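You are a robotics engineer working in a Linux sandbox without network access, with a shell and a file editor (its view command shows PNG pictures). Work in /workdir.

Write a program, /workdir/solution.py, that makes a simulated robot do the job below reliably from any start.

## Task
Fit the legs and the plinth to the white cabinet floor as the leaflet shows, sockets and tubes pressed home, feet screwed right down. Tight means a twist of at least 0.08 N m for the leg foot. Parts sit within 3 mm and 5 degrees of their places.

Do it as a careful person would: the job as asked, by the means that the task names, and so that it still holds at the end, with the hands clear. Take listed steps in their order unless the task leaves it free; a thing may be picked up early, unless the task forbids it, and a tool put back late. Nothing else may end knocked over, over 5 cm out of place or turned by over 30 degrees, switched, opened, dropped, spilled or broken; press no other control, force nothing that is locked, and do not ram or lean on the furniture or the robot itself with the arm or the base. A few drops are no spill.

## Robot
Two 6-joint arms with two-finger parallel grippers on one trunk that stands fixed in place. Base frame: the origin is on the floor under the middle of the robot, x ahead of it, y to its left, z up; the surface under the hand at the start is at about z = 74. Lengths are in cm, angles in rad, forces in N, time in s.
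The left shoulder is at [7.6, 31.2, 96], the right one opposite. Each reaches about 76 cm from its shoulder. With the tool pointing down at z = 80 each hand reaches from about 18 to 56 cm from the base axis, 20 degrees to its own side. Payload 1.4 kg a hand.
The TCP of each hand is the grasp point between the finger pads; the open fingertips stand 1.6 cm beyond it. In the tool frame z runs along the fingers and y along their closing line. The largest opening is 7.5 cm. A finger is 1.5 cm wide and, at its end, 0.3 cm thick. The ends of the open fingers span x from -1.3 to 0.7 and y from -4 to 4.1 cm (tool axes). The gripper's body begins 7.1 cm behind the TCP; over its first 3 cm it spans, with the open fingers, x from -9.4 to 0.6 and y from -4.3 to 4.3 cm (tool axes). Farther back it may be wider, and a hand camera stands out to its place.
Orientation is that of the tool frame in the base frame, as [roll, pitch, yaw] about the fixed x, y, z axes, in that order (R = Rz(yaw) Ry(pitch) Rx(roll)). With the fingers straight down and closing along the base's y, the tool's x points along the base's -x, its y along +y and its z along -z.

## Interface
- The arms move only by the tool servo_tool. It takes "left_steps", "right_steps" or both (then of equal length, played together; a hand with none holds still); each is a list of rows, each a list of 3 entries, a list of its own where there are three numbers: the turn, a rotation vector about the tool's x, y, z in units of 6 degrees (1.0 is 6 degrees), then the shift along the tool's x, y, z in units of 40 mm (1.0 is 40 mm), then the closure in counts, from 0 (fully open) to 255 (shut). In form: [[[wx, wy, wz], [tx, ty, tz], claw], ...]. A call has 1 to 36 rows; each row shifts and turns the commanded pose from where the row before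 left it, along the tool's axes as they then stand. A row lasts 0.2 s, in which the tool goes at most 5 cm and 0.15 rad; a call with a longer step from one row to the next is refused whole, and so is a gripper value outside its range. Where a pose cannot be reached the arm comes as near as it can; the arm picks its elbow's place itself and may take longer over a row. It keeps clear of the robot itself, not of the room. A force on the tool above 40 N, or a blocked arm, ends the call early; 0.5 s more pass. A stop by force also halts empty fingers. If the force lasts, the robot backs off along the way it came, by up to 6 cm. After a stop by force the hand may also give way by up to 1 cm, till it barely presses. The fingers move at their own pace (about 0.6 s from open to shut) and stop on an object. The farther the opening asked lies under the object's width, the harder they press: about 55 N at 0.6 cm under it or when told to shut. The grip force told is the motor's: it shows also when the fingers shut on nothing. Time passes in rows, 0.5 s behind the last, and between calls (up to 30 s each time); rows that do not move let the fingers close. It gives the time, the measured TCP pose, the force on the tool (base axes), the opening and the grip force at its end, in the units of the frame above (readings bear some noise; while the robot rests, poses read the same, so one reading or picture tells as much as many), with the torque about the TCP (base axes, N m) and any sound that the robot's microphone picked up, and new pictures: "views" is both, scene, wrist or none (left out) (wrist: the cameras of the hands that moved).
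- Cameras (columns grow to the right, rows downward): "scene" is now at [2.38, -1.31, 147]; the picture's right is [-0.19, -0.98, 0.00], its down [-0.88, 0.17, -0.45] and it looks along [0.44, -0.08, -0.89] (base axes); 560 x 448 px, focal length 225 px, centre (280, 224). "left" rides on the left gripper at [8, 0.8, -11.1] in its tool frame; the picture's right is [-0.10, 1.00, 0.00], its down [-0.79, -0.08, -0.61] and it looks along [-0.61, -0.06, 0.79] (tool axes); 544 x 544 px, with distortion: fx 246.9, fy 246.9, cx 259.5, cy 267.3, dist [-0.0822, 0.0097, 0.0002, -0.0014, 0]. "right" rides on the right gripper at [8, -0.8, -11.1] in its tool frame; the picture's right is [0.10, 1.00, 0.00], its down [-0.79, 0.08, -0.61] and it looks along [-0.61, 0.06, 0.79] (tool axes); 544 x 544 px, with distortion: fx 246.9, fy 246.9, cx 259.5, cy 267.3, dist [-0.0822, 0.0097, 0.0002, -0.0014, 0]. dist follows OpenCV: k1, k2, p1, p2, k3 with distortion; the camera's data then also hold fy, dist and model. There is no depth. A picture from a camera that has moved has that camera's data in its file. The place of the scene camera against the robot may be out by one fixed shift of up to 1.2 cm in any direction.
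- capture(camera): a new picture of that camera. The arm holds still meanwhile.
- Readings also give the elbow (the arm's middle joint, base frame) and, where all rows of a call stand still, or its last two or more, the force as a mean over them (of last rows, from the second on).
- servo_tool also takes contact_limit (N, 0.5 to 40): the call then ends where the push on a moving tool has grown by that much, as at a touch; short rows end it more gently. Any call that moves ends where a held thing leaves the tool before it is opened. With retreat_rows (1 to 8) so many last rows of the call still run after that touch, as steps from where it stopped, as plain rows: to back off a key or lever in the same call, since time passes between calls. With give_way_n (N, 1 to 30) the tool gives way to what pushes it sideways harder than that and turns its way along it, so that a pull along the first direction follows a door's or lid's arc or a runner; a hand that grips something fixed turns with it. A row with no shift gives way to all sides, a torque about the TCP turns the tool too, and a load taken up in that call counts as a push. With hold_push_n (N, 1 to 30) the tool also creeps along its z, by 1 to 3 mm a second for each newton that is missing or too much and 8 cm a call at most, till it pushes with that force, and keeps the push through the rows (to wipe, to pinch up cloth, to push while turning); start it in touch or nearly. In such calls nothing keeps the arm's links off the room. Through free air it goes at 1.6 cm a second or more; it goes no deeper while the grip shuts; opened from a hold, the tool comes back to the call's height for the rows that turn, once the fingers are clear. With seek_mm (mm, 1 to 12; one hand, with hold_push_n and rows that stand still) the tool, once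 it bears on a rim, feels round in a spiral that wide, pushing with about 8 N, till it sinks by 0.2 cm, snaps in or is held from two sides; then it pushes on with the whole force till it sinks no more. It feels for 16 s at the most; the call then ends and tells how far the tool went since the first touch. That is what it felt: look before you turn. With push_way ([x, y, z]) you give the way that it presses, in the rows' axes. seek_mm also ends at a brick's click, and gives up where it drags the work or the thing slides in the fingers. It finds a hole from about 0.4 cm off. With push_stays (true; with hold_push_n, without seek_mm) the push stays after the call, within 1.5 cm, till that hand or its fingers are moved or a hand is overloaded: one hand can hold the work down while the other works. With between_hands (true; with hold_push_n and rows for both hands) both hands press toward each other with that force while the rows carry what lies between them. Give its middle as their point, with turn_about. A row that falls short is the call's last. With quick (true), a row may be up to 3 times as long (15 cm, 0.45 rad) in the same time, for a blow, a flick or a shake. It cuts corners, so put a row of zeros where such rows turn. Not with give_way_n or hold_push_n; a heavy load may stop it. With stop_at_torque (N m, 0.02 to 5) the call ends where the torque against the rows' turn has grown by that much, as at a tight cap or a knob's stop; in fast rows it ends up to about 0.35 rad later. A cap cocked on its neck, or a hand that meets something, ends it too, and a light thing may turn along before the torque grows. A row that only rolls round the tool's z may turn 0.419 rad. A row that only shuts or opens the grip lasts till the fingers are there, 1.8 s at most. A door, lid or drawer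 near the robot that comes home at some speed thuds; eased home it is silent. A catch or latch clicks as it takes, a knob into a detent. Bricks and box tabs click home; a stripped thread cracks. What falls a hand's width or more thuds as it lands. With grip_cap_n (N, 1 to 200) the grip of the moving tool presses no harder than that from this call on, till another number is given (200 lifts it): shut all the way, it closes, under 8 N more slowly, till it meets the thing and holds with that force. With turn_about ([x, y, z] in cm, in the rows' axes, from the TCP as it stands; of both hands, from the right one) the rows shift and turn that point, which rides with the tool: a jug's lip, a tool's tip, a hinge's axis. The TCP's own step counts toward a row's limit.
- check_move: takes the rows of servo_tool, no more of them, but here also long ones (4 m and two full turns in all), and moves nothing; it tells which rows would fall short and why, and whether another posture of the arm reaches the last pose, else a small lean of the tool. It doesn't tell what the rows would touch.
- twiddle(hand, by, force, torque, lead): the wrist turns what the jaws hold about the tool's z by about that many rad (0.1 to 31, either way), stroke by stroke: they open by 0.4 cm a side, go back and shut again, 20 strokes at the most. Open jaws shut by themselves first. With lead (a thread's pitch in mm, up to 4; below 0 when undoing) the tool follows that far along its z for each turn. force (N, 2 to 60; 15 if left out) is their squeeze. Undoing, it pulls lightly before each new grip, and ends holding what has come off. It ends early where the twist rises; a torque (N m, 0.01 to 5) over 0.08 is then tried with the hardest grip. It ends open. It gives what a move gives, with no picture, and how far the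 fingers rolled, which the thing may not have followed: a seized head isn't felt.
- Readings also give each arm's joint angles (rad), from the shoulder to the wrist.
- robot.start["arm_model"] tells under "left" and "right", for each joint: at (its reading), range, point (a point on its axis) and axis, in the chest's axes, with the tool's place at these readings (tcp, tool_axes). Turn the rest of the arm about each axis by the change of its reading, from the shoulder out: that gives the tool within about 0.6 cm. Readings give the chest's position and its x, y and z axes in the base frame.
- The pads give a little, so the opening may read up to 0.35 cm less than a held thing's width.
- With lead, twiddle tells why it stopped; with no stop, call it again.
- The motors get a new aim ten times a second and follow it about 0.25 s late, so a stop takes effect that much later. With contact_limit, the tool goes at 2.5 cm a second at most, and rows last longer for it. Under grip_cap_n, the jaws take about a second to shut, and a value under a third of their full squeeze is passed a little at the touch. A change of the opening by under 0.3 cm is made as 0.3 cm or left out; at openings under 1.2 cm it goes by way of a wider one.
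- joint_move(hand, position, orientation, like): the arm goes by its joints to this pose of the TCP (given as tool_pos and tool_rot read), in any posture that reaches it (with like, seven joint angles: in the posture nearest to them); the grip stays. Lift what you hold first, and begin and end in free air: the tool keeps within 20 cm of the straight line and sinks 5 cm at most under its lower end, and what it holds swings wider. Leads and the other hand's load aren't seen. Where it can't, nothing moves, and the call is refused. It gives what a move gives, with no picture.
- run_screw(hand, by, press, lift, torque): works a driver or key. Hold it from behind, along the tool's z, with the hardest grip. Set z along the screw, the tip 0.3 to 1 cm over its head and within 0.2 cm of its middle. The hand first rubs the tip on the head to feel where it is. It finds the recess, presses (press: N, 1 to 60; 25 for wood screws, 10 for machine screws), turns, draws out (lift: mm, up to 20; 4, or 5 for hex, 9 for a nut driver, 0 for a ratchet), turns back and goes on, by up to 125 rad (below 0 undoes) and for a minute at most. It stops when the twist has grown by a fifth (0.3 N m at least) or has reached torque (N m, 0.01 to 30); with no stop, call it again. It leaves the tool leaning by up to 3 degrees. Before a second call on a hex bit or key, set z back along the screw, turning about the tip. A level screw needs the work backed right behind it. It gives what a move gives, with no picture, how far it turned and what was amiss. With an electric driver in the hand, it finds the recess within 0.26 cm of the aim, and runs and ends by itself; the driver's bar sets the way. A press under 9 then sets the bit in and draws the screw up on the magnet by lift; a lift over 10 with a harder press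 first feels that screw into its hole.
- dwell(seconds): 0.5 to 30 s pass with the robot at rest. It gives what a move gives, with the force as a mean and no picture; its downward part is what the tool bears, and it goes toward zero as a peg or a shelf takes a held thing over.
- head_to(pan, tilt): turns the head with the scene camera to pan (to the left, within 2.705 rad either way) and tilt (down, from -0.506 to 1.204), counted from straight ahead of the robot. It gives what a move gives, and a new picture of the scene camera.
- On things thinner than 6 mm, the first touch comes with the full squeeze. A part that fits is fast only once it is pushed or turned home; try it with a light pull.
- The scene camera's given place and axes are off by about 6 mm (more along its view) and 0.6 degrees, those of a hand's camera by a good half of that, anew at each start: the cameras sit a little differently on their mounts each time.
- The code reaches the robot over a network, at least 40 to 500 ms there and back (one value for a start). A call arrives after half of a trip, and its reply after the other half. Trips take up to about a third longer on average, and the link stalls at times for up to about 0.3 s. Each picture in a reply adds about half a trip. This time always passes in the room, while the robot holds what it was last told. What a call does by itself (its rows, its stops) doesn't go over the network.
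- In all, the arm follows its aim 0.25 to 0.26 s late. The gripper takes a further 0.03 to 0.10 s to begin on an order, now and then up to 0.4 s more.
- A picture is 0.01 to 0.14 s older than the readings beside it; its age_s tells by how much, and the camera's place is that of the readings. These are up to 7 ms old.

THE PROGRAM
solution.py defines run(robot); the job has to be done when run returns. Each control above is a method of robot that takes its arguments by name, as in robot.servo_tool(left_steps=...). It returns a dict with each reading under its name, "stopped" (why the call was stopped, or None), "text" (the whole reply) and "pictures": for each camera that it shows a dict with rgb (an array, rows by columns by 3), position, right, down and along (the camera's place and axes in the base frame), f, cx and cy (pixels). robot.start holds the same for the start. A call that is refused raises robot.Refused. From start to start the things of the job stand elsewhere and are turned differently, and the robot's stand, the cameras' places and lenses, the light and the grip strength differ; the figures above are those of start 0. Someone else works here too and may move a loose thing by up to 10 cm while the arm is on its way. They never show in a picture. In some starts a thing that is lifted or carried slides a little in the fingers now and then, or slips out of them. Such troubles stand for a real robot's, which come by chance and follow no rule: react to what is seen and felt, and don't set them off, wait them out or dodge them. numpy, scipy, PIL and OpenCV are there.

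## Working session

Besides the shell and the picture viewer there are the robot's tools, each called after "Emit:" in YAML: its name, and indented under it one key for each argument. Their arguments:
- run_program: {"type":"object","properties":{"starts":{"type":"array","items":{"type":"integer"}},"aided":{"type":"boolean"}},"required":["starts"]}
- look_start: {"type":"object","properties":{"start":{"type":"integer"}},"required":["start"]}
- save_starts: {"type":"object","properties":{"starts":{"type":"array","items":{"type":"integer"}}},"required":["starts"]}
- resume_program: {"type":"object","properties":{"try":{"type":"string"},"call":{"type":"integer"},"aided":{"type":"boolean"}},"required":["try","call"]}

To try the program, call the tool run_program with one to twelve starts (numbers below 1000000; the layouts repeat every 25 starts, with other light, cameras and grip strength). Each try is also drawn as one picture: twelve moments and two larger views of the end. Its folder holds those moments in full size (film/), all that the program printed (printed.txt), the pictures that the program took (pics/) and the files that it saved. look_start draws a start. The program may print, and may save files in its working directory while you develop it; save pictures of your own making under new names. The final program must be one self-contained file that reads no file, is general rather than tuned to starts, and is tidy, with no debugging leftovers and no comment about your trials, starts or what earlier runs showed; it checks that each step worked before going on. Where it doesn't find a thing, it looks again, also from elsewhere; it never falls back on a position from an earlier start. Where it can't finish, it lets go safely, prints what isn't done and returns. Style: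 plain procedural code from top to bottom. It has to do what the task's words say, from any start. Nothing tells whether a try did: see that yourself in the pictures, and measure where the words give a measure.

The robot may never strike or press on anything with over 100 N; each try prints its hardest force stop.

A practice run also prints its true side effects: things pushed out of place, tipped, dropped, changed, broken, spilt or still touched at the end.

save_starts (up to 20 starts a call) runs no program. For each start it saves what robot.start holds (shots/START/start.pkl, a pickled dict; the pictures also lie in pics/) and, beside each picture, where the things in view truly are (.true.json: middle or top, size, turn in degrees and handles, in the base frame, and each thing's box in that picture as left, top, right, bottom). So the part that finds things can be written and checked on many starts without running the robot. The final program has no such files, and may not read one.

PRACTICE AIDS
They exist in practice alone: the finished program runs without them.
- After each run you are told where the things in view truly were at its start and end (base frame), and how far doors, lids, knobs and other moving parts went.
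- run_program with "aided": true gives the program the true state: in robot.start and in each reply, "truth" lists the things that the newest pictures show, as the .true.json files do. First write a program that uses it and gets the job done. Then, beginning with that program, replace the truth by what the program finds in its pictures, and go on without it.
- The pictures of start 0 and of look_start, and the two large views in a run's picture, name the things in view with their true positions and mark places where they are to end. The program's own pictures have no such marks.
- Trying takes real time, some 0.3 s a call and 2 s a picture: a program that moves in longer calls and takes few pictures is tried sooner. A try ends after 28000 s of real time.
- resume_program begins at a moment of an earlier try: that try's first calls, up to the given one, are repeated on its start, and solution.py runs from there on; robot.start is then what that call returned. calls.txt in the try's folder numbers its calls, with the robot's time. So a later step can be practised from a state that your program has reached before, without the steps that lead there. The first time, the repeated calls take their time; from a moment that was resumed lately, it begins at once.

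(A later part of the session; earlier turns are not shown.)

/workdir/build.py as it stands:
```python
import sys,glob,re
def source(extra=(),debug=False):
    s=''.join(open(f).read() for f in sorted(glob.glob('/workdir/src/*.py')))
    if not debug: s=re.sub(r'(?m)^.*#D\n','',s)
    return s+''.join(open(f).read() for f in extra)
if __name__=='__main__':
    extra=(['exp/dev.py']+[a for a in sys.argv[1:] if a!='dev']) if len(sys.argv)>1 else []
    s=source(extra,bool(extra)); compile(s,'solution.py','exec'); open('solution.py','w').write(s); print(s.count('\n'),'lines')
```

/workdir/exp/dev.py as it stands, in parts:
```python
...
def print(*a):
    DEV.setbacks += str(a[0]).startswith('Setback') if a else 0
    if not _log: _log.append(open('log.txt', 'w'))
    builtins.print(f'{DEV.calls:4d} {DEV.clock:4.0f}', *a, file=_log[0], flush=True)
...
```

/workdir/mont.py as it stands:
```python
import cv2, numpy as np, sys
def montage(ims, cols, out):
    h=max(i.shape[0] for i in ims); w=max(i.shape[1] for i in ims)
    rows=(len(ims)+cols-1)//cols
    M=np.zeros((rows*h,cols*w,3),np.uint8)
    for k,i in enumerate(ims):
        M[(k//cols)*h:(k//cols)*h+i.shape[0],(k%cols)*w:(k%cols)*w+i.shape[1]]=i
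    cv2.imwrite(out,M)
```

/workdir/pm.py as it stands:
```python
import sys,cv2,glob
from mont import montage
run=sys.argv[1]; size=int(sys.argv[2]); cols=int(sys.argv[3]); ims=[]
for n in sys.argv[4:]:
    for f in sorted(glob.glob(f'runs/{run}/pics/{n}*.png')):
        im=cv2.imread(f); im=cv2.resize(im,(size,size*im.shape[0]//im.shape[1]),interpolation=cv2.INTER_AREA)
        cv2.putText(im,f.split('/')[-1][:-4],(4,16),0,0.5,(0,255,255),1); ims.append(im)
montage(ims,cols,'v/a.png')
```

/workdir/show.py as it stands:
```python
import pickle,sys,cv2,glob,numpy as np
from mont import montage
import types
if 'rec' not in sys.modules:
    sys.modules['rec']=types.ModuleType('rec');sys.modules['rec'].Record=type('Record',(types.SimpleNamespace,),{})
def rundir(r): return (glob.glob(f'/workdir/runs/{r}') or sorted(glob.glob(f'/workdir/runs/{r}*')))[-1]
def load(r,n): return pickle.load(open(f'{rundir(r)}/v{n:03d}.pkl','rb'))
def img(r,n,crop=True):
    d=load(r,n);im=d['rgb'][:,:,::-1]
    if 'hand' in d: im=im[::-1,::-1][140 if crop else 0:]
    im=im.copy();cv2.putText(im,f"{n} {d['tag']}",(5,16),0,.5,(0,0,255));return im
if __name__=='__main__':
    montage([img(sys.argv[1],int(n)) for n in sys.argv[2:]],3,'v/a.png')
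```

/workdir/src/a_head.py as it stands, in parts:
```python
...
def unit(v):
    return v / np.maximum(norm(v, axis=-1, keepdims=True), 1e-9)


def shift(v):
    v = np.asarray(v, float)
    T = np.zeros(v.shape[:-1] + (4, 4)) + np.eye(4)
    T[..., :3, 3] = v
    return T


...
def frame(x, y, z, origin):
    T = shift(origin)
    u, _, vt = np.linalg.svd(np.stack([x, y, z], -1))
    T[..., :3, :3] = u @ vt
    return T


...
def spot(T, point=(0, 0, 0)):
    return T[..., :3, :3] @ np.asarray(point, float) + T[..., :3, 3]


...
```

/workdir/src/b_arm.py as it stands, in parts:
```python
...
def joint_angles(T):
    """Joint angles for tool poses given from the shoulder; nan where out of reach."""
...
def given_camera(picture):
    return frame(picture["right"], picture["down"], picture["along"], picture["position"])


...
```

```bash
cd /workdir && cat off.py | head -60; cat > jq.py <<'EOF'
import sys,json,glob,pickle,numpy as np
import build
exec(build.source())
np.set_printoptions(precision=2,suppress=True,linewidth=200)
def motor_of(run,f):
    hand=f.split('_')[-1][:-5]; side=1 if hand=='left' else -1
    j=json.load(open(f)); C=given_camera(j)
    r,d,a=([-0.10*side,1,0],[-0.79,-0.08*side,-0.61],[-0.61,-0.06*side,0.79])
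    M=frame(unit(np.array(r,float)),unit(np.array(d,float)),unit(np.array(a,float)),[8,0.8*side,-11.1])
    M[:3,:3]=Rotation.from_matrix(M[:3,:3]).as_matrix()
    T=C@inv(M)
    return hand,T,joint_angles(inv(shift([6,30*side,96]))@T)
if __name__=='__main__':
    run=sys.argv[1]; a,b=int(sys.argv[2]),int(sys.argv[3])
    for f in sorted(glob.glob(f'runs/{run}/pics/*t.json'),key=lambda f:int(f.split('/')[-1].split('_')[0])):
        n=int(f.split('/')[-1].split('_')[0])
        if a<=n<=b:
            h,T,q=motor_of(run,f); print(n,h,spot(T).round(1),'z',T[:3,2],'q',q)
EOF
python3 jq.py 047_start132 1120 1136; python3 jq.py 047_start133 809 835
```

```text
import build,pickle,json,time,sys,glob
from show import load,rundir,img,montage
import builtins
exec(build.source(['exp/dev.py'],True));print=builtins.print
job.bench=[];job.leeway=0.4;np.set_printoptions(precision=2,suppress=True,linewidth=200)
def getview(r,n,state=True):
    d=load(r,n);K=d['lens'];v=make_view(dict(rgb=d['rgb'],f=K[0,0],cx=K[0,2],cy=K[1,2],dist=d['dist']),d['pose']);v.d=d;v.n=n
    if state:
        vars(job).update(d['job']);DEV.F=d['F'];DEV.truth=d['truth'];rekind()
        for t in DEV.truth: DEV.all[t['name'], tuple(t['centre'])] = t
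    if 'hand' in d: v.arm=[a for a in d['job']['arms'] if a.name==d['hand']][0];v.tool=d['tool'];v.holes=d['holes'];v.share=v.chi=0;'mask_hand' in globals() and mask_hand(v)
    return v
def zoom(v,c,half=3.5,N=400,gamma=.7):
    o=spot(v.pose);z=unit(np.array(c,float)-o);x=unit(np.cross(z,Z+1e-3*X));y=np.cross(z,x)
    w=SimpleNamespace(pose=frame(x,y,z,o),dist=np.zeros(5));f=N/2/half*norm(c-o);w.lens=np.array([[f,0,N/2],[0,f,N/2],[0,0,1]])
    g=(np.arange(N)-N/2)/f;P=o+10*(z+g[None,:,None]*x+g[:,None,None]*y)
    im=cv2.remap(v.rgb,project(v,P).astype(np.float32),None,cv2.INTER_CUBIC);lo,hi=np.percentile(im,[.5,99.9])
    w.im=np.ascontiguousarray((np.clip((im-lo*.9)/(hi-lo*.9),0,1)**gamma*255).astype(np.uint8)[:,:,::-1]);return w
def dots(w,P,col=(0,0,255)):
    for u in project(w,np.array(P,float).reshape(-1,3)): cv2.circle(w.im,tuple((np.clip(u,-1e4,1e4)*16).astype(int).tolist()),12,col,-1,cv2.LINE_AA,4)
def ortho(v,z,x0,x1,y0,y1,ppc,grid=5):
    xs=np.arange(x1,x0,-1/ppc);ys=np.arange(y1,y0,-1/ppc)
    im=sample(v.rgb,project(v,plane_grid(xs,ys,z)));im=np.ascontiguousarray(((im/255).clip(0,1)**.75*255).astype(np.uint8)[:,:,::-1])
    for x in np.arange(np.ceil(x0/grid)*grid,x1,grid):
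        cv2.putText(im,'%g'%x,(0,int((x1-x)*ppc)+4),0,.35,(255,0,0))
        for y in np.arange(np.ceil(y0/grid)*grid,y1,grid): cv2.circle(im,(int(round((y1-y)*ppc)),int(round((x1-x)*ppc))),1,(0,0,255),-1)
    for y in np.arange(np.ceil(y0/grid)*grid,y1,grid): cv2.putText(im,'%g'%y,(int((y1-y)*ppc)-10,10),0,.35,(255,0,0))
    return im

def draw(w,kind,T,col=(0,0,255)): dots(w,apply(T,outline(kind,spot(inv(T),spot(w.pose)))[:,:3]),col)

def gettrace(r):
    f=open(rundir(r)+'/trace.pk','rb');L=[]
    while True:
        try: L.append(SimpleNamespace(**pickle.load(f)))
        except EOFError: return L

def alltraces(pat):
    for d in sorted(glob.glob(f'/workdir/runs/{pat}/trace.pk')):
        f=open(d,'rb');T=[]
        while True:
            try: T.append(SimpleNamespace(**pickle.load(f)))
            except Exception: break
        yield d.split('/')[-2],T

def desync(t):
    J=joint_rates(t.motor); tau=-(np.array(t.force)@J[:3]/100+np.array(t.moment)@J[3:])
    return t.commands[-1]-t.motor-tau/STIFFNESS
1122 left [53.3  0.7 85.9] z [ 0.3  -0.87 -0.38] q [-0.37  0.73  0.17 -0.32 -0.78  0.44]
1123 right [ 52.1 -28.5  87.5] z [ 0.41  0.76 -0.5 ] q [-0.23  0.56  0.17  0.41  0.99 -1.05]
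1128 right [ 52.2 -30.1  82. ] z [ 0.41  0.76 -0.5 ] q [-0.26  0.7   0.18  0.31  1.01 -1.1 ]
1128 left [53.3 -0.2 80.9] z [ 0.31 -0.87 -0.39] q [-0.39  0.86  0.17 -0.47 -0.75  0.42]
1129 left [53.1  0.  92. ] z [ 0.29 -0.88 -0.38] q [-0.38  0.61  0.08 -0.13 -0.78  0.44]
1129 right [ 52.1 -29.4  93.4] z [ 0.4   0.77 -0.5 ] q [-0.25  0.51 -0.    0.69  1.01 -1.1 ]
1130 right [ 64.6 -28.7  93. ] z [ 0.42  0.76 -0.49] q [-0.18  1.05 -0.9   0.91  0.97 -0.95]
1130 left [65.9  0.9 90.1] z [ 0.25 -0.88 -0.39] q [-0.28  1.31 -1.17  0.54 -0.9   0.56]
1136 right [ 63.6 -28.9  94.8] z [ 0.39  0.73 -0.57] q [-0.17  1.15 -1.22  1.21  0.9  -1.01]
1136 left [ 65.5   1.6 100.1] z [ 0.31 -0.92 -0.25] q [-0.26  1.02 -0.85  0.27 -0.94  0.42]
809 left [42.5 10.7 87.6] z [ 0.04 -0.77 -0.64] q [-0.25  0.4   0.32  0.5  -0.82  1.08]
810 right [ 41.5 -18.7  88.2] z [ 0.08  0.7  -0.71] q [ 0.08  0.33  0.34  0.72  0.76 -1.27]
815 right [ 42.  -19.   82.9] z [ 0.09  0.69 -0.71] q [ 0.07  0.44  0.43  0.5   0.75 -1.26]
815 left [42.7 10.8 82.5] z [ 0.05 -0.77 -0.64] q [-0.25  0.51  0.4   0.3  -0.82  1.08]
816 left [42.6 10.  94.4] z [ 0.04 -0.78 -0.62] q [-0.26  0.32  0.16  0.72 -0.84  1.1 ]
816 right [ 41.8 -18.4  95.4] z [ 0.09  0.72 -0.69] q [ 0.08  0.25  0.16  0.96  0.79 -1.27]
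817 left [54.9 10.3 94.3] z [ 0.01 -0.8  -0.6 ] q [-0.18  0.91 -0.78  1.19 -0.9   1.22]
817 right [ 53.8 -17.8  95.1] z [ 0.05  0.73 -0.68] q [ 0.06  0.82 -0.7   1.31  0.81 -1.31]
818 left [55.1 10.6 88.1] z [ 0.04 -0.85 -0.53] q [-0.16  0.86 -0.4   0.79 -0.98  1.22]
818 right [ 54.2 -17.1  91.6] z [ 0.09  0.69 -0.72] q [ 0.1   0.76 -0.48  1.06  0.74 -1.31]
821 left [54.5 11.1 85.2] z [ 0.08 -0.83 -0.55] q [-0.16  0.83 -0.23  0.61 -0.94  1.22]
821 right [ 53.8 -15.9  91.3] z [ 0.12  0.79 -0.6 ] q [ 0.08  0.69 -0.26  0.85  0.89 -1.32]
823 left [55.4 10.3 87.9] z [ 0.03 -0.74 -0.67] q [-0.21  0.91 -0.56  0.95 -0.8   1.25]
823 right [ 54.1 -17.2  90.8] z [ 0.1   0.88 -0.47] q [ 0.01  0.76 -0.31  0.9   1.07 -1.36]
826 left [54.2 10.6 85.2] z [ 0.07 -0.72 -0.69] q [-0.22  0.83 -0.32  0.74 -0.76  1.24]
826 right [ 53.2 -16.3  90.6] z [ 0.09  0.94 -0.33] q [-0.01  0.73 -0.16  0.75  1.23 -1.4 ]
828 left [55.1 10.3 87.8] z [ 0.02 -0.61 -0.79] q [-0.26  0.96 -0.7   1.1  -0.63  1.24]
828 right [ 53.8 -16.9  90.1] z [ 0.07  0.98 -0.18] q [-0.05  0.87 -0.3   0.9   1.39 -1.47]
831 right [ 53.1 -16.   89.8] z [ 0.05  1.   -0.02] q [-0.05  0.92 -0.27  0.93  1.55 -1.64]
831 left [54.5 10.5 85.2] z [ 0.07 -0.59 -0.8 ] q [-0.27  0.87 -0.44  0.86 -0.58  1.23]
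835 right [ 53.1 -16.3 100.9] z [ 0.06  1.   -0.07] q [-0.05  0.76 -0.48  1.2   1.5  -1.52]
835 left [54.6 10.8 95.7] z [ 0.08 -0.59 -0.8 ] q [-0.27  0.88 -0.87  1.29 -0.58  1.24]
```

```bash
cd /workdir && cat src/k_job.py
```

```text
# ---------------------------------------------------------------- the steps of the job

FIRM_PRESS = [6, 14, 20, 25, 29, 32]
FIRM_TWIST = 0.15                                              # N m, beyond the wrist's own friction


def seats(kind, leg):
    return shift(LEGS[leg] + kind.home * Z) @ turn(Z, np.arange(kind.symmetry) * 2 * np.pi / kind.symmetry)


def feel_in(arm, goal, depth, force):
    """Set the load on its seat again and again, till a push sinks it by this depth.

    The place of a tube's lower end is least certain across the fingers' closing line.
    """
    kind, misses, strays = arm.load.kind, [], [np.zeros(3)]
    rim, across = shift(kind.entry * Z) @ goal, np.cross(tool_pose(arm)[:3, 1], Z)
    stretch = np.eye(3) + (kind is TUBE) * (0.3 * np.eye(3) + np.outer(across, across))
    for attempt in range(1, 25):
        aim = best_aim(misses, stretch) - np.mean(strays[-3:], 0)
        land(arm, shift(aim) @ rim @ inv(arm.grip), 0.25)
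        miss = step_to(rim, load_pose(arm))[:3] * [1, 1, 0]
        if norm(miss - aim) > 1.5:
            raise Setback(f"something is in the way of the {kind.name}")
        strays.append(np.clip(miss - aim, -0.6, 0.6))
        push(arm, [force / 2, force, force], spot(arm.grip), shift(miss - 1.5 * depth * Z) @ rim @ inv(arm.grip))
        print('    land', (best_aim(misses, stretch)[:2] * 10).round(1), (miss[:2] * 10).round(1), mmdeg(step_to(rim, load_pose(arm))), versus(kind, rim) * DEV.pics, job.heard)  #D
        misses.append(step_to(rim, load_pose(arm))[:3])
        if misses[-1][2] < -depth:
            return
        push(arm, [force / 3, 0], spot(arm.grip))
        if attempt % 4 == 0:
            follow(arm, upward_path(arm, 1.5), picture=True)
            arm.grip = arm.first_grip
            look_in_hand(arm)
    raise Setback(f"the {kind.name} does not go onto its seat")


def press(arm, pose, point, forces):
    """Press a point of the tool down toward a pose, harder and harder, till a part snaps in."""
    force = forces[0] / 2
    for harder in forces:
        miss = step_to(pose, tool_pose(arm))
        if "snap" in job.heard or miss[2] < -0.6 or norm(miss[:2]) > 1.0:
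            break
        try:
            push(arm, [(force + harder) / 2, harder, harder], point, shift(miss[:3] * [1, 1, 0]) @ pose)
        except Setback:
            print('    stopped')  #D
            return
        print(f'    {harder}N', mmdeg(step_to(pose, tool_pose(arm))), job.heard, arm.reply[arm.name + '_force'][2], arm.opening)  #D
        force = harder
    push(arm, [force / 2, 1, 0], point)


def press_in_grip(arm, goal, forces):
    press(arm, goal @ inv(arm.grip), spot(arm.grip), forces)
    return "snap" in job.heard


def set_socket(arm, goal):
    feel_in(arm, goal, 0.2, 14)
    return press_in_grip(arm, goal, [21])


def set_tube(arm, goal):
    feel_in(arm, goal, 0.5, 4)
    return press_in_grip(arm, goal, [10, 16, 20, 24])


def set_clip(arm, goal):
    feel_in(arm, goal, 0.5, 3)
    follow(arm, straight_path(arm, shift(-0.2 * Z) @ goal @ inv(arm.grip), 10), press=2)
    press_in_grip(arm, goal, [7])
    return True


def set_foot(arm, goal):
    feel_in(arm, goal, 0.55, 3)
    push(arm, [1, 0], spot(arm.grip))
    return False


def inspect(thing, leg, views):
    """See that a part sits on its seat, and how deep. If it is askew or upside down it counts as loose, else as lost."""
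    kind = thing.kind
    seat = max(seats(kind, leg), key=lambda seat: seat[:3, 0] @ thing.pose[:3, 0])
    plays = [(0.07, 1.5)] + [(0.15, 6 if kind is TUBE else 10)] * (kind in (TUBE, FOOT) and not thing.fast)
    fits = [fit(view, kind, shift(height * Z) @ seat, spread([aside, aside, 0.3], [tilt, tilt, 4]), [thing])
            for view, height, (aside, tilt) in product(views, np.arange(0, kind.entry, 0.6), plays)]
    doubts = [0.015 * lean(pose) / DEG + 0.08 * thing.fast * abs(pose[2, 3] - kind.home) - share + (share < 0.45)
              for pose, share in fits]
    pose, share = fits[np.argmin(doubts)] if fits else (seat, 0)
    print(f'  SET {kind.name} {leg} fast {thing.fast} v{DEV.n - 1} {share:.2f}', mmdeg(step_to(seat, pose)), versus(kind, seat))  #D
    if share < 0.45:
        job.things.remove(thing)
        return False
    thing.fast = thing.fast and pose[2, 3] < kind.home + (0.6 if "snap" in job.heard else 0.3)
    thing.pose = seat if thing.fast else pose
    askew = lean(pose) > 5 * DEG and (kind is TUBE or (kind is FOOT and pose[2, 3] > FOOT.home + 1.0))
    thing.seat = leg if thing.fast or not (upside_down(thing, views) or askew) else None
    return thing.seat == leg


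def set_part(kind, leg, skill):
    """Bring a loose part onto its seat, let go of it and see that it sits there."""
    if kind is TUBE:
        secure_last_tube()
    arm, goal = bring(kind, seats(kind, leg))
    thing = arm.load
    thing.fast = skill(arm, goal)
    let_go(arm, HOVER + 4 * (kind is CLIP))
    if not inspect(thing, leg, [hand_view(arm)]):
        raise Setback(f"the {kind.name} does not sit on its seat")
    return thing


def press_home(thing):
    """Press a socket by its plate, or a tube or a clip by its rim, with both fingertips till it is home."""
    kind = thing.kind
    height, passing, opening, forces = {SOCKET: (1.25, 4.7, 4.7, FIRM_PRESS), TUBE: (TUBE.height, 2.55, 2.55, FIRM_PRESS),
                                        CLIP: (1.6, 5.0, 3.5, [4, 7, 10])}[kind]
    around, slant = (a.ravel() * DEG for a in np.meshgrid(np.arange(0, 360, 10), np.arange(-50, 51, 5)))
    tips = np.c_[np.clip(-5 * slant, -0.6, 0.5), 0 * slant, 0 * slant + 1.55]
    poses = shift(spot(thing.pose, height * Z)) @ turn(Z, around) @ turn(Y, slant) @ DOWN @ shift(-tips)
    drawbacks = 4 * slant ** 2 + 20 * (kind is CLIP) * np.sin(around) ** 4
    costs = np.array([with_crowding(strain(arm, poses, HOVER) + drawbacks + parked(arm), arm, poses, passing,
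                                    all_but(thing)) for arm in job.arms])
    if np.isinf(costs.min()):
        raise Setback("the fingertips don't reach")
    a, best = np.unravel_index(costs.argmin(), costs.shape)
    arm, rise, snapped, job.heard = job.arms[a], HOVER + 4 * (kind is CLIP), "snap" in job.heard, ""
    travel(arm, shift(rise * Z) @ poses[best], rest=0)
    set_fingers(arm, passing, picture=kind is TUBE)
    aim, home = poses[best], shift((kind.home - thing.pose[2, 3]) * Z) @ poses[best]
    if kind is TUBE and not inspect(thing, thing.seat, [hand_view(arm)]):
        raise Setback("the leg tube does not sit right")
    print(f'  tips slant {slant[best] / DEG:.0f} mouth {thing.mouth:.1f}')  #D
    for _ in range(5):
        land(arm, shift(0.3 * Z) @ aim)
        aside = spot(inv(poses[best]) @ tool_pose(arm))[1]
        if abs(aside) < 0.12:
            break
        aim = aim @ shift(-0.6 * aside * Y)
    if opening != passing:
        set_fingers(arm, opening, 3)
    press(arm, home, tips[best], forces)
    arm.claw = closure(passing)
    follow(arm, upward_path(arm, rise), picture=True)
    thing.presses += 1
    thing.fast = snapped or "snap" in job.heard or kind is CLIP or thing.presses > 2
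    if inspect(thing, thing.seat, [hand_view(arm)]) and thing.pose[2, 3] > kind.home + kind.entry - 0.2:
        thing.seat = None
    if not thing.fast or thing not in job.things:
        raise Setback(f"the {kind.name} has not gone home")


def plan_stroke(foot):
    """The arm, its grasp and the angles of the longest easy stroke that turns a foot clockwise."""
    angles = np.arange(36) * -10 * DEG
    best = Record(merit=0)
    for arm, slant in product(job.arms, np.arange(-40, 51, 5) * DEG):
        grasp = shift(2.8 * Z) @ turn(Y, -slant) @ DOWN @ shift([0.3, 0, -0.4])
        poses = shift(spot(foot.pose)) @ turn(Z, angles) @ grasp
        costs = strain(arm, shift((FOOT.home - foot.pose[2, 3]) * Z) @ poses, 4.0)
        costs = with_crowding(costs, arm, poses, 7.0, all_but(foot))
        for first, count in product(range(36), range(4, 21)):
            span = np.take(costs, range(first, first + count), mode="wrap")
            merit = (count - 1) / (count + 6) / (1 + 0.1 * span.max() + 0.1 * span.mean() + 0.05 * parked(arm))
            if merit > best.merit:
                best = Record(merit=merit, arm=arm, grasp=grasp, angles=angles[first] + angles[[0, count - 1]])
    if not best.merit:
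        raise Setback("no hand can turn the foot")
    return best.arm, best.grasp, best.angles


def stroke_path(arm, place, grasp, first, last, lead=0.0):
    """Postures that take a grasp round a foot from one angle to another, rising by lead in each turn."""
    speeds = np.minimum(*[np.arange(1, abs(first - last) / 0.13 + 4)[::way] for way in (1, -1)]).clip(0, 3)
    turned = (last - first) * np.r_[0, np.cumsum(speeds) / speeds.sum()]
    path = posture(arm, shift(np.outer(turned / (2 * np.pi) * lead, Z)) @ place @ turn(Z, first + turned) @ grasp, -0.1)
    if np.isnan(path).any():
        raise Setback("a pose is out of reach")
    return path


def screw_down(foot):
    """Turn a foot stroke by stroke, till it is right down and has twice withstood a firm twist.

    The fingers squeeze only as hard as that takes: they slip well before they could lever the leg out.
    """
    arm, grasp, (first, last) = plan_stroke(foot)
    print(f'  stroke {arm.name} slant {lean(grasp @ DOWN) / DEG:.0f} span {(first - last) / DEG:.0f}')  #D
    ready_fingers(arm, 6.5)
    place = shift(LEGS[foot.seat] + foot.pose[2, 3] * Z)
    start, withstood, free_twists = min(first, last + angle_left(foot)), 0, []
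    travel(arm, shift(2.7 * Z) @ place @ turn(Z, start) @ grasp)
    land(arm, place @ turn(Z, start) @ grasp, height=2.5)
    job.squeeze = 9
    for _ in range(int(8 * 2 * np.pi / (first - last))):
        set_fingers(arm, 0, 4)
        a = step_to(place @ turn(Z, start) @ grasp, tool_pose(arm)), arm.opening, arm.reply[arm.name + '_grip_force']  #D
        try:
            follow(arm, stroke_path(arm, place, grasp, start, last, PITCH), rest=1, press=3)
            twist = arm.reply[arm.name + "_moment"][2]
        except Setback:
            twist = np.inf
        b = step_to(place @ turn(Z, last) @ grasp, tool_pose(arm)), arm.opening, twist, round((start - last) / DEG)  #D
        set_fingers(arm, 6.5, 2)
        take_up_command(arm)
        start = min(first, last + angle_left(foot, start - last))
        follow(arm, stroke_path(arm, place, grasp, last, start), picture=True)
        pose, share = fit(hand_view(arm), FOOT, place, spread([0.05, 0.05, 0.3], [1, 1, 0]), [foot])
        print(f'    v{DEV.n - 1} shut', mmdeg(a[0])[:-15], *a[1:], 'end', mmdeg(b[0]), *b[1:], f'z {pose[2, 3]:.2f} {share:.2f}', versus(FOOT, pose))  #D
        if share < 0.35:
            job.things.remove(foot)
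            raise Setback("the leg foot is not in its tube")
        foot.pose = place = shift(LEGS[foot.seat] + pose[2, 3] * Z)
        if pose[2, 3] > FOOT.home + 0.18:
            free_twists.append(twist)
        elif twist > np.median(free_twists[-5:] or 0.1) + FIRM_TWIST:
            withstood += 1
        elif pose[2, 3] < FOOT.home + 0.11:
            job.squeeze = min(job.squeeze + 3, 24)
        if withstood == 2:
            job.squeeze, foot.fast = 200, True
            follow(arm, upward_path(arm, HOVER), rest=0)
            return
    raise Setback("the leg foot does not get tight")


def angle_left(foot, turned=0.0):
    """How far a foot has yet to be turned, with a good bit to spare."""
    return max((foot.pose[2, 3] - FOOT.home) / PITCH * 2 * np.pi - turned, 0) + 50 * DEG
```

```bash
cd /workdir && cat src/j_hand.py; sed -n 1,135p src/h_plan.py
```

```text
# ---------------------------------------------------------------- handling parts

def load_pose(arm):
    return tool_pose(arm) @ arm.grip


def holds(arm):
    return abs(arm.opening + 0.08 - arm.width) < min(0.4, arm.width / 2)


def take(plan):
    """Pick a part up as planned; False if a close look calls for a new plan.

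    A far part is drawn nearer as it is lifted, so that it stays in reach if it falls.
    """
    arm, thing, before = plan.arm, plan.thing, plan.thing.pose
    print(f'take {thing.kind.name} {middle(thing).round()} {arm.name} slant {lean(plan.pick @ DOWN) / DEG:.0f} moves {plan.moves} cost {plan.cost:.0f}')  #D
    ready_fingers(arm, plan.opening)
    travel(arm, shift(HOVER * Z) @ plan.pick, picture=True)
    if not close_look(arm, thing):
        return False
    change = step_to(before, thing.pose)[3:]
    if thing.kind.symmetry > 4:
        change -= before[:3, 2] * (before[:3, 2] @ change)
    pick = shift(middle(thing)) @ turn(change) @ shift(-spot(before, thing.kind.middle)) @ plan.pick
    if np.isinf(strain(arm, pick, HOVER)):
        return False
    land(arm, pick, height=HOVER)
    close_in(arm, pick)
    set_fingers(arm, 0, 4)
    print(f'  shut {arm.opening}', mmdeg(step_to(pick, tool_pose(arm))))  #D
    job.things.remove(thing)
    arm.width = plan.width
    arm.grip = arm.first_grip = nudged(np.eye(4), step_to(np.eye(4), inv(tool_pose(arm)) @ pick) * [1, 0, 1, 0, 1, 0]) @ plan.grip
    if not holds(arm):
        set_fingers(arm, plan.opening, 3)
        raise Setback(f"the fingers missed the {thing.kind.name}")
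    arm.load = thing
    backward = -pick[:3, 2] * [1, 1, 0] * (norm(to_shoulder(thing)) > 62)
    follow(arm, upward_path(arm, HOVER, Z + backward), rest=0)
    return True


def let_go(arm, rise=HOVER):
    """Open the fingers and draw the hand up, ready for a picture."""
    thing = arm.load
    thing.pose, arm.load = load_pose(arm), None
    job.things.append(thing)
    set_fingers(arm, arm.width + 1.3, 3)
    follow(arm, upward_path(arm, rise), picture=True)


def hold_over(arm, place, rise):
    """Carry the load to this height over a place, and see how it sits in the fingers."""
    travel(arm, shift(rise * Z) @ place @ inv(arm.grip), picture=True)
    if not holds(arm):
        raise Setback(f"the {arm.load.kind.name} slipped in the fingers")
    look_in_hand(arm)


def put_down(arm, place):
    thing = arm.load
    land(arm, place @ inv(arm.grip), 0.2)
    let_go(arm)
    thing.pose = place


def set_aside(arm):
    """Put the load down wherever that is easiest."""
    follow(arm, upward_path(arm, 2), rest=0)
    places = PLINTH_STANDS if arm.load.kind is PLINTH else way_stations(arm.load)
    poses, arm.width = places @ inv(arm.grip), arm.opening + 0.08
    place = places[with_crowding(strain(arm, poses, HOVER), arm, poses, arm.width + 1.3, all_but(arm.load)).argmin()]
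    hold_over(arm, place, HOVER)
    put_down(arm, place)


def drag_nearer(plan):
    """Move a far part with the fingertips, and find it again."""
    arm, thing, before = plan.arm, plan.thing, middle(plan.thing)
    print(f'drag {thing.kind.name} {before.round()} by {(spot(plan.poses[-1]) - spot(plan.poses[0]))[:2].round()} turn {step_to(np.eye(4), plan.motion)[5] / DEG:.0f} slant {lean(plan.poses[0] @ DOWN) / DEG:.0f} opening {plan.opening} cost {plan.cost:.0f}')  #D
    ready_fingers(arm, max(plan.opening, 3))
    travel(arm, shift(HOVER * Z) @ plan.poses[0], picture=True)
    if close_look(arm, thing):
        shifts = shift(middle(thing) - before + np.outer(np.arange(0, 1, 0.1), unit(spot(arm.shoulder) - before) * [1, 1, 0]))
        poses = shifts[np.isfinite(strain(arm, shifts @ plan.poses[0], HOVER)).argmax()] @ plan.poses
        arm.claw = closure(plan.opening)
        land(arm, poses[0], height=HOVER)
        if not plan.rolls:
            close_in(arm, poses[0])
        print('    landed', mmdeg(step_to(poses[0], tool_pose(arm))), arm.motor)  #D
        path = posture(arm, np.concatenate([nudged(a, np.outer([1 / 3, 2 / 3, 1], step_to(a, b)))
                                            for a, b in zip(poses, poses[1:])]), -0.1)
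        job.squeeze = 10
        set_fingers(arm, 0, 4)
        print('    pinched', arm.opening)  #D
        follow(arm, path[~np.isnan(path[:, 0])], rest=1)
        job.squeeze = 200
        set_fingers(arm, plan.opening)
        thing.pose = plan.motion @ thing.pose
        follow(arm, upward_path(arm, HOVER), rest=0)
        print('    dragged', versus(thing.kind, thing.pose))  #D
        survey([], (before + 2 * middle(thing)) / 3, 11)


def bring(kind, goals, allowed=True):
    """Bring one of the loose parts of a kind over one of the goals; gives the arm and that goal."""
    candidates = [thing for thing in loose(kind) if norm((middle(thing) - spot(goals[0]))[:2]) < 6] or loose(kind)
    for _ in range(16):
        plans = [plan_carry(thing, goals, kind.grasps.fitting & allowed) for thing in candidates]
        drags = [plan_drag(thing) for thing in candidates] if all(plan.cost > TOUCH_COST for plan in plans) else []
        plan = min(plans + drags, key=lambda plan: plan.cost, default=Record(cost=np.inf))
        if np.isinf(plan.cost):
            raise Setback(f"there is no {kind.name} that can be taken")
        candidates = [plan.thing]
        if plan in drags:
            drag_nearer(plan)
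            candidates = loose(kind)
        elif take(plan):
            hold_over(plan.arm, plan.place, kind.entry + 2 if plan.moves == 1 else HOVER)
            if plan.moves == 1:
                print(f'  hover slant {lean(tool_pose(plan.arm) @ DOWN) / DEG:.0f} v{DEV.n - 1} q', plan.arm.motor)  #D
                return plan.arm, plan.place
            put_down(plan.arm, plan.place)
    raise Setback(f"the {kind.name} can't be brought to its place")


def rake_nearer(arm):
    """Roll a tube that lies beyond the fingertips nearer, under another one that is held by its end."""
    end_on = (TUBE.grasps.poses[:, 2, 2] < -0.999) & (TUBE.grasps.poses[:, 2, 3] > 7)
    bring(TUBE, way_stations(loose(TUBE)[0]), np.outer([other is arm for other in job.arms], end_on))
    if not loose(TUBE):
        raise Setback("the far leg tube is not in sight")
    tube = loose(TUBE)[0]
    first, last = plan_rake(arm, tube)
    travel(arm, shift(HOVER * Z) @ first)
    land(arm, first, height=HOVER)
    print('    landed', mmdeg(step_to(first, tool_pose(arm))), arm.motor)  #D
    follow(arm, posture(arm, nudged(first, np.outer(eased(16), step_to(first, last))), -0.1), rest=1, press=1.5)
    print('    ended', mmdeg(step_to(last, tool_pose(arm))), arm.motor)  #D
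    tube.pose = shift((spot(last) - spot(first)) * [0.5, 0.5, 0]) @ tube.pose
    follow(arm, upward_path(arm, HOVER), rest=0)
    set_aside(arm)
    survey([], middle(tube), 11)
    print('    raked', versus(TUBE, tube.pose))  #D


def secure_last_tube():
    """While there is still another tube to rake with, see that the fingertips can get at the last one."""
    while len(loose(TUBE)) == 2 and job.rakings < 4:
        far = max(loose(TUBE), key=lambda tube: norm(to_shoulder(tube)))
        if norm(to_shoulder(far)) < 72 or plan_drag(far).cost < 35:
            return
        job.rakings += 1
        rake_nearer(nearest_arm(far))


def push(arm, forces, point, pose=None, picture=False):
    """Press down at a point of the tool, with one force a row, on the way to a pose."""
    q = arm.q if pose is None else posture(arm, pose, -0.05)
    q = np.where(np.isnan(q), arm.q, q)
    commands = []
    for force in forces:
        arm.effort = effort_for(arm, q, force, point)
        commands.append(motor_command(arm, q, np.clip((q - arm.q) / 0.005, -1, 1), arm.effort))
    picture = picture or DEV.pics  #D
    send(arm, commands, picture)


def best_aim(misses, stretch):
    """The shift from its reckoned place at which a hole most likely is, after these misses."""
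    grid = plane_grid(*[np.linspace(-0.5, 0.5, 41)] * 2, 0).reshape(-1, 3)
    chance = (1 + (norm(grid, axis=1) / 0.13) ** 2) ** -2.5
    for miss in misses:
        chance *= 1 - 0.85 * np.exp(-(norm((grid - np.linalg.solve(stretch, miss))[:, :2], axis=1) / 0.09) ** 2)
    return stretch @ grid[chance.argmax()]


# ---------------------------------------------------------------- keeping clear

FINGER_BALLS = np.array([[x, r, z, r] for z, r, back, count in [
    (1.45, 0.15, -0.7, 3), (0.7, 0.22, -1.35, 3), (-0.2, 0.3, -2.1, 4), (-1.3, 0.45, -2.9, 4),
    (-2.6, 0.7, -3.8, 4), (-4.2, 1.0, -5.4, 4), (-5.8, 1.3, -8.2, 5)] for x in np.linspace(back, 0.6 - r, count)])
BODY_BALLS = np.array([[x, y, -7.6, 2.0] for x in np.linspace(-8, -0.8, 4) for y in np.linspace(-3.3, 3.3, 4)]
                      + [[-4.4, 0, z, 3.7] for z in (-11, -14, -17)]
                      + [[8.5, 0.8, -11.8, 2.6], [8.5, -0.8, -11.8, 2.6], [5, 0, -13, 2], [2, 0, -13, 2]])
ARM_BALLS = [(3, [7.4, 0, 4]), (3, [7.4, 0, 7]), (3, [0, 0, 0]), (3, [2, 0, 5]), (2, [17, 0, 6]), (2, [9, 0, 6])]


def gaps_to(things, points, radii):
    """The least distance of each set of balls from each thing, counted up to 4 cm."""
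    gaps = np.full((len(things), len(points)), 4.0)
    radii = np.broadcast_to(radii, points.shape[:-1])
    columns = np.moveaxis(points, -1, 0)
    low, high = (np.ascontiguousarray(columns + side * (radii + 4), np.float32) for side in (-1, 1))
    for gap, thing in zip(gaps, things):
        half = abs(thing.pose[:3, :3]) @ (thing.kind.high - thing.kind.middle)
        least, most = np.float32([middle(thing) - half, middle(thing) + half])[..., None, None]
        near = np.nonzero(np.all((low < most) & (high > least), 0))
        if len(near[0]):
            np.minimum.at(gap, near[0], distance(thing.kind.shape, apply(inv(thing.pose), points[near])) - radii[near])
    return gaps


def berths(things):
    return np.array([[thing.kind.berth] for thing in things])


def all_but(thing):
    return [other for other in job.things if other is not thing] + job.bench


def arm_balls(arm, q, opening, loaded):
    """Middles and radii of balls that stand for the arm in each of these postures."""
    frames = shoulder_pose(arm) @ joint_frames(q)
    balls = np.vstack([FINGER_BALLS, FINGER_BALLS * [1, -1, 1, 1], BODY_BALLS])
    if loaded:
        points = arm.load.kind.edges[::5, :3]
        balls = np.vstack([balls, np.c_[apply(arm.grip, points), np.full(len(points), 0.1)]])
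    sliding = np.outer(np.sign(balls[:, 1]) * (np.arange(len(balls)) < 2 * len(FINGER_BALLS)), Y)
    hand = apply(frames[:, 6], balls[:, :3] + np.multiply.outer(opening / 2, sliding))
    links = [spot(frames[:, joint], point)[:, None] for joint, point in ARM_BALLS]
    return np.concatenate([hand] + links, 1), np.r_[balls[:, 3], np.full(len(links), 3.7)]


def arm_gaps(arm, q, opening, things, loaded=False):
    return gaps_to(things, *arm_balls(arm, q, opening, loaded))


def raised(arm, q, height, back):
    """The posture with the tool lifted to a height and drawn back toward the shoulder, or the nearest such."""
    T = tool_pose(arm, q)
    inward = unit((spot(arm.shoulder) - spot(T)) * [1, 1, 0])
    changes = sorted(product(range(-6, 12, 2), range(0, 50, 7)), key=lambda change: abs(change[0]) + change[1] / 6)
    steps = [np.r_[inward * (back + more) + Z * max(height - T[2, 3], 0), np.cross(Z, inward) * slant * DEG]
             for more, slant in changes]
    postures = np.vstack([posture(arm, nudged(T, np.array(steps))), q])
    return postures[postures[:, 2] >= min(q[2], STRETCHED)][0] if height else q


def detours(arm, goal):
    """Runs of postures to pass on the way to a goal: the plain ones first, then random ones."""
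    for height, back in [(0, 0), (10, 0), (14, 0), (18, 0), (22, 0), (14, 6), (22, 8), (28, 4)]:
        yield [raised(arm, q, height, back) for q in (arm.q, goal)]
    for _ in range(80):
        first, last = (raised(arm, q, *job.dice.uniform([6, -8], [28, 12])) for q in (arm.q, goal))
        between = first + (last - first) * job.dice.uniform(size=6)
        yield [first, raised(arm, between, *job.dice.uniform([14, -15], [32, 10])), last]


def route(arm, goal):
    """Postures, row by row, that take the arm and its load to the goal clear of everything."""
    best = (-0.9, None)
    opening = max(arm.opening, 7.5 * (1 - arm.claw / 255))
    for count, detour in enumerate(detours(arm, goal)):
        stops = [arm.q] + detour + [goal]
        path = np.vstack([arm.q] + [swing_path(a, b) for a, b in zip(stops, stops[1:]) if abs(a - b).max() > 1e-3])
        gaps = arm_gaps(arm, path, opening, job.things + job.bench, bool(arm.load))
        places = spot(tool_pose(arm, path))
        wanted = np.minimum(*(gaps[:, [end]] + 0.2 * norm(places - places[end], axis=1) for end in (0, -1)))
        spare = np.min(gaps - np.minimum(wanted - 0.2, berths(job.things + job.bench) + 0.7))
        best = max(best, (spare, path), key=lambda entry: entry[0])
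        if best[0] >= (0 if count < 7 else -0.5):
            break
    route_note(arm, goal, detour, best, opening)  #D
    if best[1] is None:
        raise Setback("there is no clear way for the arm")
    return np.vstack([best[1][1:], goal])


def ready_fingers(arm, opening):
    """Set the opening for the way to come, first rising till the fingers can take it untouched."""
    rises = np.arange(10)
    ends = np.array([upward_path(arm, rise)[-1] for rise in rises])
    gaps = np.min([arm_gaps(arm, ends, width, job.things + job.bench) for width in np.linspace(arm.opening, opening, 6)], (0, 1))
    rise = rises[np.argmax(gaps >= min(gaps.max(), 0.8))]
    if rise and abs(opening - arm.opening) > 0.3:
        print(f'    clear by {rise}', gaps[:rise + 1])  #D
        follow(arm, upward_path(arm, rise), rest=0)
    arm.claw = closure(opening)


def rest_posture(arm):
    return np.array([1.15 * arm.side, 0.2, -0.2, 1.3, 0, 0])


def parked(arm):
    return abs(arm.q - rest_posture(arm)).max() < 0.15


def park(arm):
    if not parked(arm):
        follow(arm, route(arm, rest_posture(arm)), rest=0)


def travel(arm, goal, rest=2, picture=False):
    """Take the tool to a pose, with the other arm out of the way. An arm that reaches far takes longer to settle."""
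    q = posture(arm, goal, 0.01)
    if np.isnan(q).any():
        raise Setback("a pose is out of reach")
    for other in job.arms:
        if other is not arm:
            park(other)
    take_up_command(arm)
    follow(arm, route(arm, q), rest=rest * (4 if q[2] < STRETCHED + 0.15 else 1), picture=picture)


# ---------------------------------------------------------------- choosing grasps

HOVER = 4.0
MOVE_COST = 4.0
AWKWARD = 20.0
TOUCH_COST = 60.0
```

```bash
cd /workdir && python3 jq.py 047_start139 330 620 | cut -c1-110 | awk '{print}' | head -90; grep -n "head_to\|capture" runs/047_start139/calls.txt
```

```text
330 left [40.4 -4.1 86.3] z [ 0.83  0.01 -0.56] q [-0.98  0.54  0.27  0.08  0.76 -0.71]
333 left [40.8 -4.2 90.7] z [ 0.09  0.05 -0.99] q [-0.9   0.86 -0.65  1.34  0.1   1.74]
337 left [38.6 -3.6 90.7] z [ 0.16 -0.14 -0.98] q [-0.88  0.74 -0.46  1.09  0.03  0.76]
339 left [ 40.1 -10.5  86.2] z [ 0.4  -0.43 -0.81] q [-0.97  0.63  0.05  0.27  0.09  1.12]
341 left [40.  -4.2 87.4] z [ 0.83  0.   -0.56] q [-0.99  0.51  0.27  0.11  0.76 -0.71]
348 left [35.  33.2 79.3] z [-0.02 -0.53 -0.85] q [ 0.49  0.68  0.39  0.82 -0.48 -0.98]
352 left [35.1 32.4 79.6] z [-0.03 -0.54 -0.84] q [ 0.47  0.67  0.39  0.82 -0.49 -0.98]
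356 right [34.4 28.5 81. ] z [ 0.03  0.8  -0.61] q [ 1.05  1.12 -0.55  0.14  0.38 -0.4 ]
366 right [40.4 -2.7 87.8] z [-0.12  0.62 -0.78] q [0.35 0.61 0.14 0.7  0.67 1.65]
375 right [40.4 -2.8 88. ] z [-0.12  0.61 -0.78] q [0.35 0.6  0.14 0.7  0.66 1.64]
381 left [45.   1.  84.6] z [ 0.33 -0.21 -0.92] q [-0.56  0.63  0.02  0.52 -0.01 -1.12]
383 left [45.7 -9.6 92.3] z [ 0.4  -0.37 -0.84] q [-0.86  0.78 -0.51  0.73  0.06  0.75]
386 right [ 67.8 -16.4  80.6] z [ 0.43  0.51 -0.74] q [ 0.14  1.3  -1.03  0.7   0.46 -0.73]
394 right [ 54.5 -23.8  89.2] z [ 0.61 -0.34 -0.72] q [ 0.25  0.5   0.11  0.36 -0.5   0.59]
412 right [ 54.  -23.8  88.7] z [ 0.59 -0.37 -0.72] q [ 0.26  0.51  0.1   0.38 -0.54  0.64]
430 right [ 54.1 -23.8  88.9] z [ 0.59 -0.37 -0.72] q [ 0.26  0.51  0.1   0.38 -0.53  0.65]
447 right [ 53.8 -23.8  88.7] z [ 0.59 -0.38 -0.71] q [ 0.26  0.5   0.12  0.37 -0.54  0.66]
465 right [ 54.1 -23.5  88.8] z [ 0.61 -0.36 -0.71] q [ 0.26  0.49  0.14  0.33 -0.53  0.62]
482 right [ 53.8 -23.6  88.9] z [ 0.62 -0.36 -0.7 ] q [ 0.26  0.47  0.17  0.3  -0.53  0.62]
500 right [ 54.2 -23.8  88.8] z [ 0.6  -0.36 -0.71] q [ 0.25  0.5   0.12  0.35 -0.53  0.62]
503 right [ 35.7 -67.8  79.9] z [ 0.59  0.27 -0.76] q [-1.06  0.89 -0.25  0.86  0.7  -1.58]
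507 right [ 36.1 -67.4  79.9] z [ 0.6   0.26 -0.76] q [-1.05  0.88 -0.22  0.82  0.71 -1.56]
509 right [ 36.4 -67.5  80.5] z [ 0.12  0.06 -0.99] q [-0.85  0.91 -0.37  1.    0.13 -1.68]
517 right [ 54.5 -23.6  88.2] z [ 0.22 -0.06 -0.97] q [ 0.13  0.9  -0.66  1.12 -0.09  0.34]
528 right [ 54.2 -24.   88.4] z [ 0.22 -0.07 -0.97] q [ 0.13  0.88 -0.64  1.12 -0.1   0.36]
530 right [ 61.5 -30.2  88.8] z [ 0.39 -0.04 -0.92] q [-0.07  0.87 -0.56  0.87 -0.02  1.24]
541 right [ 55.1 -24.   89.9] z [ 0.22  0.04 -0.97] q [ 0.14  0.93 -0.79  1.2   0.01 -0.26]
543 right [ 54.  -44.9  81.8] z [ 0.19  0.04 -0.98] q [-0.27  0.99 -0.57  0.98  0.09 -0.83]
551 right [ 44.1 -12.7  83.2] z [ 0.07 -0.18 -0.98] q [ 0.41  0.62  0.02  0.94 -0.19  1.93]
556 right [ 43.8 -13.1  83.4] z [ 0.07 -0.17 -0.98] q [ 0.4   0.59  0.05  0.92 -0.19  1.9 ]
558 right [ 40.5 -13.4  82.7] z [ 0.49  0.26 -0.83] q [ 0.45  0.28  0.66  0.04  0.01 -0.11]
564 right [54.2 -2.5 89.5] z [ 0.49  0.25 -0.84] q [ 0.53  0.8  -0.46  0.66 -0.03 -0.04]
572 right [54.3 -2.9 89.3] z [ 0.49  0.27 -0.83] q [ 0.52  0.78 -0.42  0.62 -0.01 -0.07]
574 right [ 31.5 -24.1  81.2] z [-0.05  0.23 -0.97] q [ 0.24  0.15  0.8   0.62  0.23 -1.77]
580 right [ 54.3 -24.2  89.9] z [ 0.3   0.04 -0.95] q [ 0.14  0.77 -0.49  0.99  0.   -0.17]
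587 right [ 54.2 -24.1  90.9] z [ 0.29  0.05 -0.96] q [ 0.13  0.77 -0.54  1.04  0.01 -0.17]
598 right [ 55.1 -23.9  87.4] z [ 0.02  0.15 -0.99] q [ 0.16  0.9  -0.65  1.26  0.15 -1.64]
604 right [ 54.9 -24.   87.1] z [ 0.02  0.15 -0.99] q [ 0.16  0.9  -0.62  1.25  0.14 -1.64]
611 right [ 54.9 -24.1  86.9] z [ 0.02  0.15 -0.99] q [ 0.16  0.9  -0.62  1.24  0.14 -1.64]
617 right [ 54.9 -24.1  86.7] z [ 0.02  0.15 -0.99] q [ 0.16  0.9  -0.61  1.24  0.15 -1.64]
3:3 7.6 s head_to
5:5 8.8 s capture
6:6 9.1 s capture
```

```bash
cd /workdir && python3 pm.py 047_start139 400 3 386_ 394_ 412_ 465_ 500_ 509_ 517_ 528_ 530_; python3 - <<'EOF'
import re,glob
L=[l.split() for l in open('runs/047_start139/calls.txt')]
prev=0
out=[]
for l in L:
    n,t=int(l[0]),float(l[1]); 
    if 455<=n<=510: out.append(f'{n}:{l[3][:5]} {t-prev:.1f}')
    prev=t
print('  '.join(out))
EOF
ls runs/047_start139/pics | grep png | sort -n | head -12 | tr '\n' ' '
```

```text
455:servo 1.3  456:servo 2.2  457:joint 1.8  458:servo 4.2  459:servo 3.2  460:servo 1.6  461:servo 0.9  462:servo 1.0  463:servo 1.6  464:servo 1.8  465:joint 0.8  466:servo 6.2  467:servo 2.7  468:servo 2.6  469:servo 1.6  470:servo 1.2  471:servo 2.9  472:servo 1.2  473:servo 1.0  474:joint 0.8  475:servo 1.6  476:servo 2.7  477:joint 1.4  478:servo 3.6  479:joint 1.1  480:servo 4.0  481:servo 1.2  482:servo 4.1  483:servo 1.4  484:servo 1.4  485:servo 1.1  486:servo 1.2  487:servo 1.2  488:servo 1.2  489:servo 2.8  490:joint 1.2  491:servo 3.4  492:servo 3.2  493:servo 1.6  494:servo 1.0  495:servo 1.0  496:servo 1.6  497:servo 1.7  498:joint 0.9  499:servo 7.2  500:servo 3.3  501:servo 1.6  502:servo 1.4  503:servo 2.2  504:joint 1.0  505:servo 5.2  506:servo 3.2  507:servo 1.6  508:servo 1.6  509:servo 1.8  510:joint 0.8
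000_left.png 000_right.png 000_scene.png 004_scene.png 006_scene.png 007_scene.png 008_left.png 010_left.png 011_left.png 013_left.png 018_right.png 019_right.png 
```

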